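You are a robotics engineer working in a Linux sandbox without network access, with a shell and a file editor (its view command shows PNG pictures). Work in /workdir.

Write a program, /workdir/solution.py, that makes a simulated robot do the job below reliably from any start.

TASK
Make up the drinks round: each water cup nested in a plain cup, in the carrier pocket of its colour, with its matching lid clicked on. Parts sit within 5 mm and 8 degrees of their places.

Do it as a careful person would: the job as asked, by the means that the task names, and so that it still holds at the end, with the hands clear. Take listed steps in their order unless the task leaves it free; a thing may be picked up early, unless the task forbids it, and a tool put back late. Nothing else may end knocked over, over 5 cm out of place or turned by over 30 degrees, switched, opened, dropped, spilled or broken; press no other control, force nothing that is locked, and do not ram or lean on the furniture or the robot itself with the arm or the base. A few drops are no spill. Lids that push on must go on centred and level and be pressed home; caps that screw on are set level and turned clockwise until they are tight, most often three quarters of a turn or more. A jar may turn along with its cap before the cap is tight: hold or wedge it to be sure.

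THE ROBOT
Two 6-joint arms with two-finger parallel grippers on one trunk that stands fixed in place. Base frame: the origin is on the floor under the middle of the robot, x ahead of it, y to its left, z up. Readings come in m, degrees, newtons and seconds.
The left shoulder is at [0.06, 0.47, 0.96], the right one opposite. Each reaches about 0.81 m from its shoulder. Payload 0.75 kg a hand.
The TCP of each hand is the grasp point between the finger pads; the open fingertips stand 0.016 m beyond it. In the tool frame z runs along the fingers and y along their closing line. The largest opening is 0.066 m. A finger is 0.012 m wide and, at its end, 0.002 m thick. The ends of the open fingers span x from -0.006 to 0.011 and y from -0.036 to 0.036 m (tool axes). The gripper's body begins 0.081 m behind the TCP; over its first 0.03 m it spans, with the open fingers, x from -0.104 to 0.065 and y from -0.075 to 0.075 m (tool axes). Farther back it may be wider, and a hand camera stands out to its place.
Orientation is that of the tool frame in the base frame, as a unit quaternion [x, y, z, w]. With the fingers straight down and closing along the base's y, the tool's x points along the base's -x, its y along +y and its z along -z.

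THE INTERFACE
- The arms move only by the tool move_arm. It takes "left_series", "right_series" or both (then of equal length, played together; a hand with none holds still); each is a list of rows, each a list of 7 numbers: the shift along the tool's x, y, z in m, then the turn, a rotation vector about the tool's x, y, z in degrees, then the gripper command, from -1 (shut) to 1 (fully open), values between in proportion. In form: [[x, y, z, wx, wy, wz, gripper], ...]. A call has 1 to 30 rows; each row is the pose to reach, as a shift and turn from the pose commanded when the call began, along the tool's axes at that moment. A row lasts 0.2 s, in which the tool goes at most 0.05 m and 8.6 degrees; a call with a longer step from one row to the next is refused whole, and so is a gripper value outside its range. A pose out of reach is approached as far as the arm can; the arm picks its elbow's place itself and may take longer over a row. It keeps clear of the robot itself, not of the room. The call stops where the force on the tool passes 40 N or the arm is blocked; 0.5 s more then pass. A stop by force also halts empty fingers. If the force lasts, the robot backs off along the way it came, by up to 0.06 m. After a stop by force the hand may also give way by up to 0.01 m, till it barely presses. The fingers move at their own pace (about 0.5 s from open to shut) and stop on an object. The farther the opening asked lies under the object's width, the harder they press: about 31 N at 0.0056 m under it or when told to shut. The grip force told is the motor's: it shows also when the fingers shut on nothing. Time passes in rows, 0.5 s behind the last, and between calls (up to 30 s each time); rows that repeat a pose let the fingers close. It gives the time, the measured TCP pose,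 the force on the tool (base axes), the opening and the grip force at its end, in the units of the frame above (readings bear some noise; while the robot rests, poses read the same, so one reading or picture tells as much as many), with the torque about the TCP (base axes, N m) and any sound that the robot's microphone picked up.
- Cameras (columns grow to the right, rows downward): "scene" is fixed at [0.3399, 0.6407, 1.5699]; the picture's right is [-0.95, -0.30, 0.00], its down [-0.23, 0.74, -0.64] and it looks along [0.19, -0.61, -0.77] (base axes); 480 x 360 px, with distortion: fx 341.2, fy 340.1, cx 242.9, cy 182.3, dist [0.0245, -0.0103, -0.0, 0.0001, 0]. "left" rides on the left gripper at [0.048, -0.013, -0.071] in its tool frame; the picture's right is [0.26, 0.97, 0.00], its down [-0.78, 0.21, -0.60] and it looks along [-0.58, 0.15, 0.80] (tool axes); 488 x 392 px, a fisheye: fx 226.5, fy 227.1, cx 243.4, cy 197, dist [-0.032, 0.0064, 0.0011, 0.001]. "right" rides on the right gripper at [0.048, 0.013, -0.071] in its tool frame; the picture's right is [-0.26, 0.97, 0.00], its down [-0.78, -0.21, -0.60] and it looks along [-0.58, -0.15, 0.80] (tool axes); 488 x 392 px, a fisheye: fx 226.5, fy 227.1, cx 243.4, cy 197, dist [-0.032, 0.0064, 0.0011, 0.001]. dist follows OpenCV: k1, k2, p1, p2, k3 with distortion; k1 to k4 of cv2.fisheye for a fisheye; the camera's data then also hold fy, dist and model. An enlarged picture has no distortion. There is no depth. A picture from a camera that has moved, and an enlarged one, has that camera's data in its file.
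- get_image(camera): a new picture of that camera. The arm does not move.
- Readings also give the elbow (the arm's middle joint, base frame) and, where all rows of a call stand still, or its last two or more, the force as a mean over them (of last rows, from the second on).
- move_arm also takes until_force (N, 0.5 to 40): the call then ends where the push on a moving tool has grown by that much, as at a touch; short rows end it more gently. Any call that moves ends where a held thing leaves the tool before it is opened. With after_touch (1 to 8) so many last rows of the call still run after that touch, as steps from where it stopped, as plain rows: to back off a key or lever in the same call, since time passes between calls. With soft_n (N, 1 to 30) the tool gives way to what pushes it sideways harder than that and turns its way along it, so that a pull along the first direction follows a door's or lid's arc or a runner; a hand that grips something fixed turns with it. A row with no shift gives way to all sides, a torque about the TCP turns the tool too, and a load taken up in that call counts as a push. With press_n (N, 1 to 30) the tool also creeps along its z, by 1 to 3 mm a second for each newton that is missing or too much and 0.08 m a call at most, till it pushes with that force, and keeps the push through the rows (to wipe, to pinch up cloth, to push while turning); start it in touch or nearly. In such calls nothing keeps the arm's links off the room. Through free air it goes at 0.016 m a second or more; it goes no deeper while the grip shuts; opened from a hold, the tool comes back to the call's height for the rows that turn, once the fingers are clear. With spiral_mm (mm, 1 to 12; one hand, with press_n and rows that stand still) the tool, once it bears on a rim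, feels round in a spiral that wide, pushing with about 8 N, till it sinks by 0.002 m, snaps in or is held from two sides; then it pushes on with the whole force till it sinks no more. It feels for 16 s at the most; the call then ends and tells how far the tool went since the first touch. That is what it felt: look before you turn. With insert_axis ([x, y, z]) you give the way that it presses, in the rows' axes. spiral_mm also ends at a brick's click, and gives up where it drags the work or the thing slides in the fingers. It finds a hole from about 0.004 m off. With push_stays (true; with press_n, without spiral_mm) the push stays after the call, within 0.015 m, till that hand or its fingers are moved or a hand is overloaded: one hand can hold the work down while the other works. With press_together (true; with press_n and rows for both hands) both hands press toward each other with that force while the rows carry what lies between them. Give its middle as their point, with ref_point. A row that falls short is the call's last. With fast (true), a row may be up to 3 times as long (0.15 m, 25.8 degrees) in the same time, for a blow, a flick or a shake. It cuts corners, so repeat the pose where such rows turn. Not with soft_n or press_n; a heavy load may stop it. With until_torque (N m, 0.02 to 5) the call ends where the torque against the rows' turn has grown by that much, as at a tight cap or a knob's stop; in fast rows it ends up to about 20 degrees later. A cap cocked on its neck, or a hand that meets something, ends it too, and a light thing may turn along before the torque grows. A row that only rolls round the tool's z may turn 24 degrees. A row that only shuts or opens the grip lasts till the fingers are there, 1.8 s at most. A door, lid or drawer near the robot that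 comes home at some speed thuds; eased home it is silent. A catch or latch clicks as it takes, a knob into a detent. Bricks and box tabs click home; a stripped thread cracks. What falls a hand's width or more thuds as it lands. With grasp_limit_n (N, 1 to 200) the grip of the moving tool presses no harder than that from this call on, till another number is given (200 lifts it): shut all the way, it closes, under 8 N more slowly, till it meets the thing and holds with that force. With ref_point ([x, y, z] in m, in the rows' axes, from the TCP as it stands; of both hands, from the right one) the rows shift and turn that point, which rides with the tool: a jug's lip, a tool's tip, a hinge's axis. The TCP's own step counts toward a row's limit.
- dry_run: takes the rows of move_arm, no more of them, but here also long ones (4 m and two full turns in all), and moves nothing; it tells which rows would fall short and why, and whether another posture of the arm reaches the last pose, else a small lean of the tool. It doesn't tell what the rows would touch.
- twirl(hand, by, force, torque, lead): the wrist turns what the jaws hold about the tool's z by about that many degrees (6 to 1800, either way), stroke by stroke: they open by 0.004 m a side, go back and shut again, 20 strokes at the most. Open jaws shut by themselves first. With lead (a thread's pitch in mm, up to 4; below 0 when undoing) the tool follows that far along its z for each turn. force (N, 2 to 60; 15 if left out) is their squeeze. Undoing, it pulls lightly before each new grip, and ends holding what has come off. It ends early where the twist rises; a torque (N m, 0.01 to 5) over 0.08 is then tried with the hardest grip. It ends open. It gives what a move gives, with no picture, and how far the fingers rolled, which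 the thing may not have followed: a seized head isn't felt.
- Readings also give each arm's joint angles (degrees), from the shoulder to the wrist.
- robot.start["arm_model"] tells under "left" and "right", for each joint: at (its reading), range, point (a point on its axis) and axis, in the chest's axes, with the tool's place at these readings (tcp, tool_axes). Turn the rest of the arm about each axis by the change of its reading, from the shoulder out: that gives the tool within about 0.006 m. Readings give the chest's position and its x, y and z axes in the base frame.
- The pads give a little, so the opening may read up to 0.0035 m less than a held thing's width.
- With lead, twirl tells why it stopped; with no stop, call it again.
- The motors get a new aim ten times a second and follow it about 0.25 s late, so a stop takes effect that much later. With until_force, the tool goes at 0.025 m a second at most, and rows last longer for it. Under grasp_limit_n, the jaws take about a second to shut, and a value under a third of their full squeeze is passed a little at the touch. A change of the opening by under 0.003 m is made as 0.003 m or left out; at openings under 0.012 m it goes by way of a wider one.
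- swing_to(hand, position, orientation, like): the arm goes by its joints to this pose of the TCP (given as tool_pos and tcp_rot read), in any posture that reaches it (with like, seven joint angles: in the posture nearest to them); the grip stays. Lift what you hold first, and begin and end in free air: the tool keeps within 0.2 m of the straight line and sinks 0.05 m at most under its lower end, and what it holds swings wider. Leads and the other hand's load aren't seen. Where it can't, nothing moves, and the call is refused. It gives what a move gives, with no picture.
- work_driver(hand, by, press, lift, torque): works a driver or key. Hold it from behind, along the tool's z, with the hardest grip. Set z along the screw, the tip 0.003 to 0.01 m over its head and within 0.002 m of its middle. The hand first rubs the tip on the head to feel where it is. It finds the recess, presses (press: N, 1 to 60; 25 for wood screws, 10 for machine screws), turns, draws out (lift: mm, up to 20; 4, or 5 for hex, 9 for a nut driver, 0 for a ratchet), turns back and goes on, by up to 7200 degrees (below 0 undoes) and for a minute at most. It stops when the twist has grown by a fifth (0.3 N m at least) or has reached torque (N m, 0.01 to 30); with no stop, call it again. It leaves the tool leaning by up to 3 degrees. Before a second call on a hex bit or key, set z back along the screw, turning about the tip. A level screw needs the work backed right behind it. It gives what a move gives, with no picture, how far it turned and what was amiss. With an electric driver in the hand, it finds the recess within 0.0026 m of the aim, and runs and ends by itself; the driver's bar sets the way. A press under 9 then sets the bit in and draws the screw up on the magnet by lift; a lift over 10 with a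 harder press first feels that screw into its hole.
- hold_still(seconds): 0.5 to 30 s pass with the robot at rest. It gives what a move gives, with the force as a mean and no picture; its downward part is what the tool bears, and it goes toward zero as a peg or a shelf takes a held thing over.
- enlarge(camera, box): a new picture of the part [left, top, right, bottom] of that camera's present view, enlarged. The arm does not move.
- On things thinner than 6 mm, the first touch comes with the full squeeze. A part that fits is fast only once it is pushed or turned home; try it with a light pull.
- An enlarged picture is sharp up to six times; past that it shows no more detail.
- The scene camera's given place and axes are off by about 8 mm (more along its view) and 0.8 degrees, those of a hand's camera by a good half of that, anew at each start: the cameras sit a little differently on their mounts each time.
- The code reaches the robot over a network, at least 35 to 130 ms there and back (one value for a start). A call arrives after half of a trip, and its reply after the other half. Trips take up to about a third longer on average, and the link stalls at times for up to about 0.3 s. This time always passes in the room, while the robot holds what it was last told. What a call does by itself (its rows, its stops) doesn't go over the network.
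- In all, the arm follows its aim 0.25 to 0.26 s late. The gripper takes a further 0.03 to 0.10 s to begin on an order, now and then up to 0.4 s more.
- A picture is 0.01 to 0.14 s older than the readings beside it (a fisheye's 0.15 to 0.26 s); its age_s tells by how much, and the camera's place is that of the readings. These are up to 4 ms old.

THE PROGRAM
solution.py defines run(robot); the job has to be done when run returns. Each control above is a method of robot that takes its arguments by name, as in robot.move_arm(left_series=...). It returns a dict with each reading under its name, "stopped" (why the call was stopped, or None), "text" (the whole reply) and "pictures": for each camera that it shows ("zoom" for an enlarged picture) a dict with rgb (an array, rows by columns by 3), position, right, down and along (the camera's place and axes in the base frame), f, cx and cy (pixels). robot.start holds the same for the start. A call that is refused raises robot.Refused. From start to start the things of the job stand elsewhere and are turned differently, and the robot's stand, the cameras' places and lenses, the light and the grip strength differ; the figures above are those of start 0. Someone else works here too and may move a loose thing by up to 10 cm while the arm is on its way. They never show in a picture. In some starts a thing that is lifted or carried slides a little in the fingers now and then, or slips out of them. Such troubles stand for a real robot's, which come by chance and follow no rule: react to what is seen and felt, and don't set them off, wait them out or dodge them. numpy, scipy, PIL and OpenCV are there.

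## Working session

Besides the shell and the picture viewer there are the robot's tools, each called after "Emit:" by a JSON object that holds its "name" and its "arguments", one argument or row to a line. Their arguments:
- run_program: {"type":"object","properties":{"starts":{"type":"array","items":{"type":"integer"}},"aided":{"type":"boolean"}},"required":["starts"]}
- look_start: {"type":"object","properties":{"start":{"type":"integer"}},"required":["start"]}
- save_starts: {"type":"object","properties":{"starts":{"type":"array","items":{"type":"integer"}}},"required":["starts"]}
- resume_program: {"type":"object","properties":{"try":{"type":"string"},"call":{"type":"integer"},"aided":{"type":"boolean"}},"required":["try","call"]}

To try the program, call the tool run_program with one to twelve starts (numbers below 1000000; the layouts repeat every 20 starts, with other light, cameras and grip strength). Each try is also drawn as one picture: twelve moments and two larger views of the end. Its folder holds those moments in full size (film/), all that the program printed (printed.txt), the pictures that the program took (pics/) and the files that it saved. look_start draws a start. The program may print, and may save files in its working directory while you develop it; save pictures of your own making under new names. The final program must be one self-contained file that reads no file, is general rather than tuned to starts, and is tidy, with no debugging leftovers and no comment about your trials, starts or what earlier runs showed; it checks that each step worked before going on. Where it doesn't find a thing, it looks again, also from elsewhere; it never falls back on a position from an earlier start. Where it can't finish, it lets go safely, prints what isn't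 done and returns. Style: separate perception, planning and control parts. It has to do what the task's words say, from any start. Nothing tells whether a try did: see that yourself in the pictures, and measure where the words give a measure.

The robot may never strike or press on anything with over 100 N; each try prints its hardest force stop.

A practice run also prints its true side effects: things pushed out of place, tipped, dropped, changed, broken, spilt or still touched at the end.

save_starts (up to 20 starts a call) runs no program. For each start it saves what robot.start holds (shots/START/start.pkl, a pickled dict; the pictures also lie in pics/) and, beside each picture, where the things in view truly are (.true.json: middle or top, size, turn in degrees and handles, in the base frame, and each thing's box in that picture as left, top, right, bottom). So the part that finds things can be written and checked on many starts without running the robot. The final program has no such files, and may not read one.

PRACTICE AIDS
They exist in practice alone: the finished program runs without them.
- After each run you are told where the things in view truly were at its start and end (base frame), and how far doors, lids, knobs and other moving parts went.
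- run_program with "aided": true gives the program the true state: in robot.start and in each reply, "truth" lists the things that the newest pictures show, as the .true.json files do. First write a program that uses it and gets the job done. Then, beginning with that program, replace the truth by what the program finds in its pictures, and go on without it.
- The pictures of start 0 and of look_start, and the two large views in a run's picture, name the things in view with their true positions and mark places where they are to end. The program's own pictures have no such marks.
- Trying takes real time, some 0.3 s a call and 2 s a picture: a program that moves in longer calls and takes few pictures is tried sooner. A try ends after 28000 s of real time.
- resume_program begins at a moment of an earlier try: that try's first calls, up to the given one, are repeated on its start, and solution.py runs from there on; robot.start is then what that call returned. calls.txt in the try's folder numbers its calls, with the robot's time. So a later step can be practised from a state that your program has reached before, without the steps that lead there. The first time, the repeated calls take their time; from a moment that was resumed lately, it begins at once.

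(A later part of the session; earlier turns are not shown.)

Emit:
{"name": "run_program", "arguments": {
  "starts": [51,52,54,56,57,58,59,60,61,62,70,75],
  "aided": true
}}

```text
start 51: the program ran to its end; ended at 661 s after 374 calls; force stops 0; side effects: none; picture: runs/031_start51/film.png
truly, at the start (base frame, m): cup carrier middle [0.587, -0.072, 0.771], turned -90.0 degrees; plain cup middle [0.67, 0.08, 0.786], turned 10.0 degrees; water cup middle [0.453, -0.394, 0.786], turned 77.0 degrees; plain cup middle [0.674, 0.258, 0.786], turned 98.0 degrees; water cup middle [0.54, -0.236, 0.786], turned -11.0 degrees; plain cup middle [0.541, 0.126, 0.786], turned -90.0 degrees; water cup middle [0.598, -0.356, 0.786], turned -55.0 degrees; plain cup middle [0.411, 0.169, 0.786], turned 128.0 degrees; water cup middle [0.643, -0.256, 0.786], turned -22.0 degrees; cup lid middle [0.434, -0.118, 0.763], turned -90.0 degrees; cup lid middle [0.433, 0.062, 0.763], turned -90.0 degrees; cup lid middle [0.422, -0.27, 0.763], turned 84.0 degrees; cup lid middle [0.434, -0.028, 0.763], turned -90.0 degrees; drinks tray middle [0.542, -0.072, 0.754], turned -90.0 degrees
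truly, at the end (base frame, m): cup carrier middle [0.587, -0.072, 0.771], turned -90.0 degrees; plain cup middle [0.54, -0.119, 0.79], turned -29.0 degrees; water cup middle [0.631, -0.027, 0.803], turned 104.0 degrees; plain cup middle [0.54, -0.028, 0.79], turned 72.0 degrees; water cup middle [0.632, -0.119, 0.803], turned -5.0 degrees; plain cup middle [0.632, -0.119, 0.79], turned -113.0 degrees; water cup middle [0.54, -0.028, 0.804], turned -21.0 degrees; plain cup middle [0.631, -0.027, 0.79], turned 104.0 degrees; water cup middle [0.54, -0.119, 0.803], turned -11.0 degrees; cup lid middle [0.631, -0.027, 0.838], turned -90.0 degrees; cup lid middle [0.632, -0.119, 0.838], turned -87.0 degrees; cup lid middle [0.54, -0.028, 0.84], turned -88.0 degrees; cup lid middle [0.54, -0.119, 0.838], turned -91.0 degrees
The round is made up.
calls 374 looks 112 robot time 661.3 wall 973

start 52: the program ran to its end; ended at 540 s after 301 calls; force stops 0; side effects: none; picture: runs/031_start52/film.png
truly, at the start (base frame, m): cup carrier middle [0.488, 0.05, 0.771], turned -174.0 degrees; plain cup middle [0.522, 0.255, 0.786], turned 108.0 degrees; water cup middle [0.347, -0.252, 0.786], turned 41.0 degrees; plain cup middle [0.422, 0.335, 0.786], turned -14.0 degrees; water cup middle [0.397, -0.164, 0.786], turned -91.0 degrees; plain cup middle [0.402, 0.236, 0.786], turned -91.0 degrees; water cup middle [0.574, -0.266, 0.786], turned 138.0 degrees; plain cup middle [0.336, 0.316, 0.786], turned -84.0 degrees; water cup middle [0.528, -0.139, 0.786], turned 46.0 degrees; cup lid middle [0.336, -0.008, 0.763], turned -91.0 degrees; cup lid middle [0.338, 0.172, 0.763], turned -91.0 degrees; cup lid middle [0.335, -0.098, 0.763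], turned -91.0 degrees; cup lid middle [0.337, 0.082, 0.763], turned -91.0 degrees; drinks tray middle [0.444, 0.036, 0.754], turned -91.0 degrees
truly, at the end (base frame, m): cup carrier middle [0.487, 0.05, 0.771], turned -174.0 degrees; plain cup middle [0.538, 0.01, 0.79], turned 86.0 degrees; plain cup middle [0.527, 0.101, 0.79], turned -29.0 degrees; water cup middle [0.446, 0.001, 0.803], turned -88.0 degrees; plain cup middle [0.446, 0.001, 0.79], turned -106.0 degrees; water cup middle [0.527, 0.101, 0.803], turned 169.0 degrees; plain cup middle [0.435, 0.091, 0.79], turned -105.0 degrees; water cup middle [0.435, 0.091, 0.802], turned 75.0 degrees; cup lid middle [0.538, 0.01, 0.838], turned -173.0 degrees; cup lid middle [0.446, 0.001, 0.839], turned -175.0 degrees; cup lid middle [0.527, 0.101, 0.839], turned -174.0 degrees; cup lid middle [0.435, 0.091, 0.838], turned -173.0 degrees
The round is made up.
calls 301 looks 94 robot time 540.2 wall 885

start 54: the program ran to its end; ended at 578 s after 317 calls; force stops 0; side effects: none; picture: runs/031_start54/film.png
truly, at the start (base frame, m): cup carrier middle [0.487, 0.015, 0.771], turned -91.0 degrees; plain cup middle [0.512, 0.178, 0.786], turned 167.0 degrees; water cup middle [0.306, -0.217, 0.786], turned -156.0 degrees; plain cup middle [0.502, 0.358, 0.786], turned 133.0 degrees; water cup middle [0.418, -0.154, 0.786], turned 165.0 degrees; plain cup middle [0.319, 0.298, 0.786], turned -172.0 degrees; water cup middle [0.474, -0.296, 0.786], turned -95.0 degrees; plain cup middle [0.401, 0.322, 0.786], turned -91.0 degrees; water cup middle [0.552, -0.184, 0.786], turned 99.0 degrees; cup lid middle [0.327, -0.037, 0.763], turned -1.0 degrees; cup lid middle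 [0.336, 0.152, 0.763], turned -91.0 degrees; cup lid middle [0.332, -0.118, 0.763], turned -91.0 degrees; cup lid middle [0.334, 0.062, 0.763], turned -91.0 degrees; drinks tray middle [0.442, 0.016, 0.754], turned -91.0 degrees
truly, at the end (base frame, m): cup carrier middle [0.487, 0.016, 0.771], turned -91.0 degrees; plain cup middle [0.533, -0.032, 0.79], turned 153.0 degrees; water cup middle [0.534, 0.06, 0.803], turned -152.0 degrees; plain cup middle [0.534, 0.06, 0.79], turned 100.0 degrees; water cup middle [0.533, -0.032, 0.803], turned 171.0 degrees; plain cup middle [0.44, 0.064, 0.79], turned 176.0 degrees; water cup middle [0.44, 0.064, 0.802], turned -58.0 degrees; plain cup middle [0.439, -0.03, 0.79], turned -127.0 degrees; water cup middle [0.439, -0.03, 0.805], turned 116.0 degrees; cup lid middle [0.534, 0.06, 0.838], turned -90.0 degrees; cup lid middle [0.533, -0.032, 0.838], turned -90.0 degrees; cup lid middle [0.44, 0.064, 0.837], turned -91.0 degrees; cup lid middle [0.439, -0.03, 0.841], turned -91.0 degrees
The round is made up.
calls 317 looks 95 robot time 577.5 wall 921

start 56: the program ran to its end; ended at 605 s after 353 calls; force stops 0; side effects: none; picture: runs/031_start56/film.png
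truly, at the start (base frame, m): cup carrier middle [0.481, 0.149, 0.771], turned 179.0 degrees; plain cup middle [0.509, 0.29, 0.786], turned -89.0 degrees; water cup middle [0.339, -0.141, 0.786], turned 139.0 degrees; plain cup middle [0.543, 0.409, 0.786], turned 122.0 degrees; water cup middle [0.454, -0.097, 0.786], turned -7.0 degrees; plain cup middle [0.356, 0.325, 0.786], turned 150.0 degrees; water cup middle [0.438, -0.252, 0.786], turned 131.0 degrees; plain cup middle [0.384, 0.416, 0.786], turned 99.0 degrees; water cup middle [0.544, -0.09, 0.786], turned 122.0 degrees; cup lid middle [0.331, 0.042, 0.763], turned -89.0 degrees; cup lid middle [0.327, 0.222, 0.763], turned -89.0 degrees; cup lid middle [0.333, -0.048, 0.763], turned -89.0 degrees; cup lid middle [0.329, 0.132, 0.763], turned -89.0 degrees; drinks tray middle [0.438, 0.089, 0.754], turned -89.0 degrees; drinks leaflet middle [0.768, 0.09, 0.883], turned -90.0 degrees
truly, at the end (base frame, m): cup carrier middle [0.48, 0.149, 0.771], turned 180.0 degrees; plain cup middle [0.527, 0.197, 0.79], turned -93.0 degrees; water cup middle [0.526, 0.105, 0.803], turned 166.0 degrees; plain cup middle [0.526, 0.105, 0.79], turned 94.0 degrees; water cup middle [0.434, 0.105, 0.803], turned 1.0 degrees; plain cup middle [0.434, 0.105, 0.79], turned 127.0 degrees; water cup middle [0.527, 0.197, 0.803], turned 177.0 degrees; plain cup middle [0.433, 0.196, 0.79], turned 65.0 degrees; water cup middle [0.433, 0.196, 0.801], turned 137.0 degrees; cup lid middle [0.526, 0.105, 0.838], turned -180.0 degrees; cup lid middle [0.434, 0.105, 0.838], turned -178.0 degrees; cup lid middle [0.527, 0.197, 0.838], turned 179.0 degrees; cup lid middle [0.433, 0.196, 0.837], turned -176.0 degrees; drinks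 tray middle [0.438, 0.089, 0.754], turned -89.0 degrees
Setback: the plain cup is not in the fingers as it should be
Setback: the yellow lid does not click
The round is made up.
calls 353 looks 110 robot time 604.6 wall 1071

start 57: the program ran to its end; ended at 512 s after 290 calls; force stops 0; side effects: none; picture: runs/031_start57/film.png
truly, at the start (base frame, m): cup carrier middle [0.491, 0.035, 0.771], turned -89.0 degrees; plain cup middle [0.552, 0.247, 0.786], turned -14.0 degrees; water cup middle [0.333, -0.281, 0.786], turned 79.0 degrees; plain cup middle [0.573, 0.373, 0.786], turned -40.0 degrees; water cup middle [0.405, -0.167, 0.786], turned -89.0 degrees; plain cup middle [0.444, 0.202, 0.786], turned -178.0 degrees; water cup middle [0.435, -0.302, 0.786], turned -178.0 degrees; plain cup middle [0.324, 0.256, 0.786], turned 46.0 degrees; water cup middle [0.563, -0.137, 0.786], turned -122.0 degrees; cup lid middle [0.339, -0.013, 0.763], turned -89.0 degrees; cup lid middle [0.327, 0.358, 0.763], turned 5.0 degrees; cup lid middle [0.341, -0.103, 0.763], turned -89.0 degrees; cup lid middle [0.337, 0.077, 0.763], turned -89.0 degrees; drinks tray middle [0.446, 0.034, 0.754], turned -89.0 degrees; drinks leaflet middle [0.745, 0.118, 0.883], turned -90.0 degrees
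truly, at the end (base frame, m): cup carrier middle [0.491, 0.035, 0.771], turned -89.0 degrees; plain cup middle [0.538, -0.011, 0.79], turned -35.0 degrees; water cup middle [0.536, 0.084, 0.803], turned 94.0 degrees; plain cup middle [0.536, 0.084, 0.79], turned -68.0 degrees; water cup middle [0.538, -0.011, 0.803], turned -89.0 degrees; plain cup middle [0.445, -0.011, 0.79], turned 151.0 degrees; water cup middle [0.444, 0.082, 0.803], turned -144.0 degrees; plain cup middle [0.444, 0.082, 0.79], turned 38.0 degrees; water cup middle [0.445, -0.011, 0.803], turned -102.0 degrees; cup lid middle [0.536, 0.084, 0.838], turned -89.0 degrees; cup lid middle [0.538, -0.011, 0.838], turned -90.0 degrees; cup lid middle [0.444, 0.082, 0.839], turned -90.0 degrees; cup lid middle [0.445, -0.011, 0.839], turned -88.0 degrees
Setback: the plain cup has moved
The round is made up.
calls 290 looks 94 robot time 511.6 wall 816

start 58: the program ran to its end; ended at 526 s after 300 calls; force stops 0; side effects: none; picture: runs/031_start58/film.png
truly, at the start (base frame, m): cup carrier middle [0.482, -0.104, 0.771], turned -90.0 degrees; plain cup middle [0.512, 0.096, 0.786], turned -90.0 degrees; water cup middle [0.319, -0.417, 0.786], turned -14.0 degrees; plain cup middle [0.499, 0.177, 0.786], turned 90.0 degrees; water cup middle [0.427, -0.339, 0.786], turned 107.0 degrees; plain cup middle [0.38, 0.118, 0.786], turned -162.0 degrees; water cup middle [0.556, -0.416, 0.786], turned -126.0 degrees; plain cup middle [0.385, 0.238, 0.786], turned 41.0 degrees; water cup middle [0.522, -0.263, 0.786], turned 165.0 degrees; cup lid middle [0.329, -0.149, 0.763], turned -90.0 degrees; cup lid middle [0.329, 0.031, 0.763], turned -90.0 degrees; cup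 lid middle [0.329, -0.239, 0.763], turned -90.0 degrees; cup lid middle [0.329, -0.059, 0.763], turned -90.0 degrees; drinks tray middle [0.437, -0.104, 0.754], turned -90.0 degrees; drinks leaflet middle [0.742, -0.193, 0.883], turned -83.0 degrees
truly, at the end (base frame, m): cup carrier middle [0.482, -0.104, 0.771], turned -90.0 degrees; plain cup middle [0.528, -0.152, 0.79], turned -103.0 degrees; water cup middle [0.528, -0.059, 0.803], turned 17.0 degrees; plain cup middle [0.435, -0.059, 0.79], turned 75.0 degrees; water cup middle [0.528, -0.152, 0.803], turned 131.0 degrees; plain cup middle [0.528, -0.059, 0.79], turned 179.0 degrees; water cup middle [0.435, -0.059, 0.802], turned -87.0 degrees; plain cup middle [0.435, -0.151, 0.79], turned 18.0 degrees; water cup middle [0.435, -0.151, 0.802], turned 180.0 degrees; cup lid middle [0.528, -0.059, 0.838], turned -90.0 degrees; cup lid middle [0.528, -0.152, 0.838], turned -90.0 degrees; cup lid middle [0.435, -0.059, 0.838], turned -89.0 degrees; cup lid middle [0.435, -0.151, 0.837], turned -90.0 degrees; drinks tray middle [0.437, -0.104, 0.754], turned -90.0 degrees
Setback: the green lid has moved
The round is made up.
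calls 300 looks 96 robot time 525.9 wall 930

start 59: the program ran to its end; ended at 973 s after 514 calls; force stops 0; side effects: spilled 75 ml or g; something was spilt; picture: runs/031_start59/film.png
truly, at the start (base frame, m): cup carrier middle [0.548, 0.06, 0.771], turned -90.0 degrees; plain cup middle [0.609, 0.286, 0.786], turned 116.0 degrees; water cup middle [0.517, -0.277, 0.786], turned 95.0 degrees; plain cup middle [0.372, 0.278, 0.786], turned -100.0 degrees; water cup middle [0.369, -0.266, 0.786], turned 5.0 degrees; plain cup middle [0.615, 0.398, 0.786], turned -16.0 degrees; water cup middle [0.626, -0.267, 0.786], turned -110.0 degrees; plain cup middle [0.462, 0.388, 0.786], turned -18.0 degrees; water cup middle [0.595, -0.182, 0.786], turned 86.0 degrees; cup lid middle [0.395, 0.015, 0.763], turned -90.0 degrees; cup lid middle [0.395, 0.195, 0.763], turned -90.0 degrees; cup lid middle [0.468, -0.135, 0.763], turned -92.0 degrees; cup lid middle [0.395, 0.105, 0.763], turned -90.0 degrees; drinks tray middle [0.503, 0.06, 0.754], turned -90.0 degrees
truly, at the end (base frame, m): cup carrier middle [0.548, 0.06, 0.771], turned -90.0 degrees; plain cup middle [0.592, 0.013, 0.79], turned 91.0 degrees; water cup middle [0.242, -0.186, 0.026], turned 13.0 degrees; plain cup middle [0.502, 0.107, 0.79], turned -111.0 degrees; water cup middle [0.592, 0.013, 0.802], turned -107.0 degrees; plain cup middle [0.596, 0.106, 0.79], turned -47.0 degrees; water cup middle [0.502, 0.107, 0.803], turned -75.0 degrees; cup lid middle [0.393, 0.014, 0.763], turned -90.0 degrees; cup lid middle [0.592, 0.013, 0.838], turned -91.0 degrees; cup lid middle [0.431, 0.064, 0.778], turned 88.0 degrees; cup lid middle [0.5, 0.015, 0.837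], turned -90.0 degrees
Setback: the left arm was stopped: stopped in row 1 (left hand): the held thing left the tool; the commanded pose is now the measured one
Setback: the left arm was stopped: stopped in row 12 (left hand): the held thing left the tool; the commanded pose is now the measured one
Setback: the right arm was stopped: stopped in row 17 (right hand): the held thing left the tool; the commanded pose is now the measured one
Not done: the green lid of the green pocket, the red water cup of the red pocket, the red lid of the red pocket.
calls 514 looks 187 robot time 973.1 wall 2384

start 60: the program ran to its end; ended at 606 s after 337 calls; force stops 0; side effects: none; picture: runs/031_start60/film.png
truly, at the start (base frame, m): cup carrier middle [0.579, 0.005, 0.771], turned -87.0 degrees; plain cup middle [0.642, 0.281, 0.786], turned -171.0 degrees; water cup middle [0.526, -0.237, 0.786], turned 39.0 degrees; plain cup middle [0.577, 0.372, 0.786], turned -165.0 degrees; water cup middle [0.412, -0.281, 0.786], turned 9.0 degrees; plain cup middle [0.404, 0.285, 0.786], turned 178.0 degrees; water cup middle [0.641, -0.277, 0.786], turned 31.0 degrees; plain cup middle [0.441, 0.379, 0.786], turned -153.0 degrees; water cup middle [0.616, -0.162, 0.786], turned -177.0 degrees; cup lid middle [0.512, 0.167, 0.763], turned -91.0 degrees; cup lid middle [0.423, 0.193, 0.763], turned -89.0 degrees; cup lid middle [0.428, -0.077, 0.763], turned -89.0 degrees; cup lid middle [0.425, 0.103, 0.763], turned -89.0 degrees; drinks tray middle [0.534, 0.06, 0.754], turned -89.0 degrees
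truly, at the end (base frame, m): cup carrier middle [0.578, 0.005, 0.771], turned -87.0 degrees; plain cup middle [0.623, 0.054, 0.79], turned 167.0 degrees; water cup middle [0.623, 0.054, 0.803], turned 77.0 degrees; plain cup middle [0.627, -0.037, 0.79], turned 141.0 degrees; water cup middle [0.627, -0.037, 0.803], turned 15.0 degrees; plain cup middle [0.536, -0.044, 0.79], turned 156.0 degrees; plain cup middle [0.529, 0.05, 0.79], turned 172.0 degrees; water cup middle [0.536, -0.044, 0.802], turned -168.0 degrees; cup lid middle [0.623, 0.054, 0.839], turned -88.0 degrees; cup lid middle [0.627, -0.037, 0.838], turned -88.0 degrees; cup lid middle [0.529, 0.05, 0.839], turned -88.0 degrees; cup lid middle [0.536, -0.044, 0.838], turned -88.0 degrees
The round is made up.
calls 337 looks 104 robot time 605.9 wall 967

start 61: the program ran to its end; ended at 498 s after 283 calls; force stops 0; side effects: none; picture: runs/031_start61/film.png
truly, at the start (base frame, m): cup carrier middle [0.53, 0.014, 0.771], turned -89.0 degrees; plain cup middle [0.6, 0.163, 0.786], turned -15.0 degrees; water cup middle [0.391, -0.295, 0.786], turned 2.0 degrees; plain cup middle [0.512, 0.31, 0.786], turned 140.0 degrees; water cup middle [0.476, -0.21, 0.786], turned -72.0 degrees; plain cup middle [0.471, 0.185, 0.786], turned -161.0 degrees; water cup middle [0.544, -0.314, 0.786], turned -3.0 degrees; plain cup middle [0.396, 0.291, 0.786], turned 164.0 degrees; water cup middle [0.577, -0.144, 0.786], turned -84.0 degrees; cup lid middle [0.377, -0.034, 0.763], turned -89.0 degrees; cup lid middle [0.374, 0.146, 0.763], turned -89.0 degrees; cup lid middle [0.372, -0.178, 0.763], turned -165.0 degrees; cup lid middle [0.376, 0.056, 0.763], turned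 -89.0 degrees; drinks tray middle [0.485, 0.013, 0.754], turned -89.0 degrees
truly, at the end (base frame, m): cup carrier middle [0.53, 0.013, 0.771], turned -89.0 degrees; plain cup middle [0.574, 0.061, 0.79], turned -19.0 degrees; water cup middle [0.574, 0.061, 0.803], turned 17.0 degrees; plain cup middle [0.483, 0.058, 0.79], turned 106.0 degrees; water cup middle [0.578, -0.032, 0.803], turned -63.0 degrees; plain cup middle [0.483, -0.034, 0.79], turned -166.0 degrees; water cup middle [0.483, 0.058, 0.802], turned 34.0 degrees; plain cup middle [0.578, -0.032, 0.79], turned 153.0 degrees; water cup middle [0.483, -0.034, 0.802], turned -76.0 degrees; cup lid middle [0.574, 0.061, 0.838], turned -88.0 degrees; cup lid middle [0.578, -0.032, 0.839], turned -89.0 degrees; cup lid middle [0.483, 0.058, 0.838], turned -88.0 degrees; cup lid middle [0.483, -0.034, 0.838], turned -88.0 degrees
The round is made up.
calls 283 looks 90 robot time 498.3 wall 841

start 62: the program ran to its end; ended at 553 s after 315 calls; force stops 0; side effects: none; picture: runs/031_start62/film.png
truly, at the start (base frame, m): cup carrier middle [0.476, -0.055, 0.771], turned -90.0 degrees; plain cup middle [0.526, 0.097, 0.786], turned 154.0 degrees; water cup middle [0.367, -0.342, 0.786], turned 7.0 degrees; plain cup middle [0.504, 0.25, 0.786], turned -90.0 degrees; water cup middle [0.387, -0.256, 0.786], turned -90.0 degrees; plain cup middle [0.297, 0.21, 0.786], turned -8.0 degrees; water cup middle [0.495, -0.394, 0.786], turned -112.0 degrees; plain cup middle [0.412, 0.253, 0.786], turned 134.0 degrees; water cup middle [0.549, -0.259, 0.786], turned 127.0 degrees; cup lid middle [0.319, 0.098, 0.763], turned 48.0 degrees; cup lid middle [0.424,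 0.13, 0.763], turned 179.0 degrees; cup lid middle [0.323, -0.191, 0.763], turned -90.0 degrees; cup lid middle [0.322, -0.011, 0.763], turned -90.0 degrees; drinks tray middle [0.431, -0.055, 0.754], turned -90.0 degrees
truly, at the end (base frame, m): cup carrier middle [0.476, -0.055, 0.771], turned -90.0 degrees; plain cup middle [0.522, -0.008, 0.79], turned 152.0 degrees; water cup middle [0.522, -0.008, 0.803], turned 26.0 degrees; plain cup middle [0.428, -0.011, 0.79], turned -118.0 degrees; water cup middle [0.522, -0.101, 0.803], turned -95.0 degrees; plain cup middle [0.522, -0.101, 0.79], turned -41.0 degrees; water cup middle [0.428, -0.011, 0.803], turned -64.0 degrees; plain cup middle [0.429, -0.102, 0.79], turned 107.0 degrees; water cup middle [0.429, -0.102, 0.802], turned 143.0 degrees; cup lid middle [0.522, -0.008, 0.838], turned -90.0 degrees; cup lid middle [0.522, -0.101, 0.838], turned -93.0 degrees; cup lid middle [0.428, -0.011, 0.838], turned -89.0 degrees; cup lid middle [0.429, -0.102, 0.837], turned -89.0 degrees
Setback: the right arm was stopped: stopped in row 4 (right hand): the held thing left the tool; the commanded pose is now the measured one
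Setback: the fingers have missed the plain cup
The round is made up.
calls 315 looks 96 robot time 553.2 wall 831

start 70: the program ran to its end; ended at 644 s after 360 calls; force stops 0; side effects: none; picture: runs/031_start70/film.png
truly, at the start (base frame, m): cup carrier middle [0.586, -0.052, 0.771], turned -88.0 degrees; plain cup middle [0.617, 0.132, 0.786], turned -89.0 degrees; water cup middle [0.495, -0.341, 0.786], turned 130.0 degrees; plain cup middle [0.587, 0.279, 0.786], turned 46.0 degrees; water cup middle [0.54, -0.228, 0.786], turned 109.0 degrees; plain cup middle [0.523, 0.139, 0.786], turned -107.0 degrees; water cup middle [0.591, -0.35, 0.786], turned -116.0 degrees; plain cup middle [0.473, 0.285, 0.786], turned 90.0 degrees; water cup middle [0.654, -0.248, 0.786], turned -105.0 degrees; cup lid middle [0.435, -0.103, 0.763], turned -88.0 degrees; cup lid middle [0.415, 0.182, 0.763], turned -4.0 degrees; cup lid middle [0.439, -0.193, 0.763], turned -88.0 degrees; cup lid middle [0.432, -0.013, 0.763], turned -88.0 degrees; drinks tray middle [0.541, -0.054, 0.754], turned -88.0 degrees
truly, at the end (base frame, m): cup carrier middle [0.586, -0.052, 0.771], turned -88.0 degrees; plain cup middle [0.539, -0.008, 0.79], turned -103.0 degrees; plain cup middle [0.542, -0.1, 0.79], turned 2.0 degrees; water cup middle [0.634, -0.097, 0.804], turned 114.0 degrees; plain cup middle [0.634, -0.097, 0.79], turned -135.0 degrees; water cup middle [0.539, -0.008, 0.802], turned -85.0 degrees; plain cup middle [0.631, -0.004, 0.79], turned 76.0 degrees; water cup middle [0.542, -0.1, 0.802], turned -88.0 degrees; cup lid middle [0.631, -0.004, 0.838], turned -87.0 degrees; cup lid middle [0.634, -0.097, 0.84], turned -85.0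 degrees; cup lid middle [0.539, -0.008, 0.838], turned -87.0 degrees; cup lid middle [0.542, -0.1, 0.837], turned -88.0 degrees
Setback: the plain cup is not in the fingers as it should be
The round is made up.
calls 360 looks 113 robot time 644.3 wall 987

start 75: the program ran to its end; ended at 605 s after 319 calls; force stops 0; side effects: none; picture: runs/031_start75/film.png
truly, at the start (base frame, m): cup carrier middle [0.487, -0.005, 0.771], turned -90.0 degrees; plain cup middle [0.563, 0.212, 0.786], turned -153.0 degrees; water cup middle [0.319, -0.22, 0.786], turned -91.0 degrees; plain cup middle [0.545, 0.338, 0.786], turned 149.0 degrees; water cup middle [0.42, -0.175, 0.786], turned -86.0 degrees; plain cup middle [0.326, 0.24, 0.786], turned -55.0 degrees; water cup middle [0.499, -0.3, 0.786], turned -118.0 degrees; plain cup middle [0.43, 0.302, 0.786], turned -145.0 degrees; water cup middle [0.563, -0.184, 0.786], turned 65.0 degrees; cup lid middle [0.325, -0.336, 0.763], turned -68.0 degrees; cup lid middle [0.335, 0.131, 0.763], turned -90.0 degrees; cup lid middle [0.324, -0.048, 0.763], turned -66.0 degrees; cup lid middle [0.334, 0.041, 0.763], turned -90.0 degrees; drinks tray middle [0.442, -0.005, 0.754], turned -90.0 degrees
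truly, at the end (base frame, m): cup carrier middle [0.487, -0.005, 0.771], turned -90.0 degrees; plain cup middle [0.533, 0.04, 0.79], turned -163.0 degrees; water cup middle [0.533, 0.04, 0.803], turned -91.0 degrees; plain cup middle [0.442, 0.042, 0.79], turned 120.0 degrees; water cup middle [0.533, -0.052, 0.804], turned -83.0 degrees; plain cup middle [0.533, -0.052, 0.79], turned -63.0 degrees; water cup middle [0.442, 0.042, 0.802], turned -78.0 degrees; plain cup middle [0.441, -0.052, 0.79], turned -173.0 degrees; water cup middle [0.441, -0.052, 0.802], turned 79.0 degrees; cup lid middle [0.533, 0.04, 0.839], turned -93.0 degrees; cup lid middle [0.533, -0.052, 0.84], turned -88.0 degrees; cup lid middle [0.442, 0.042, 0.838], turned -91.0 degrees; cup lid middle [0.441, -0.052, 0.837], turned -89.0 degrees
Setback: the yellow lid has moved
The round is made up.
calls 319 looks 102 robot time 605.0 wall 944
```

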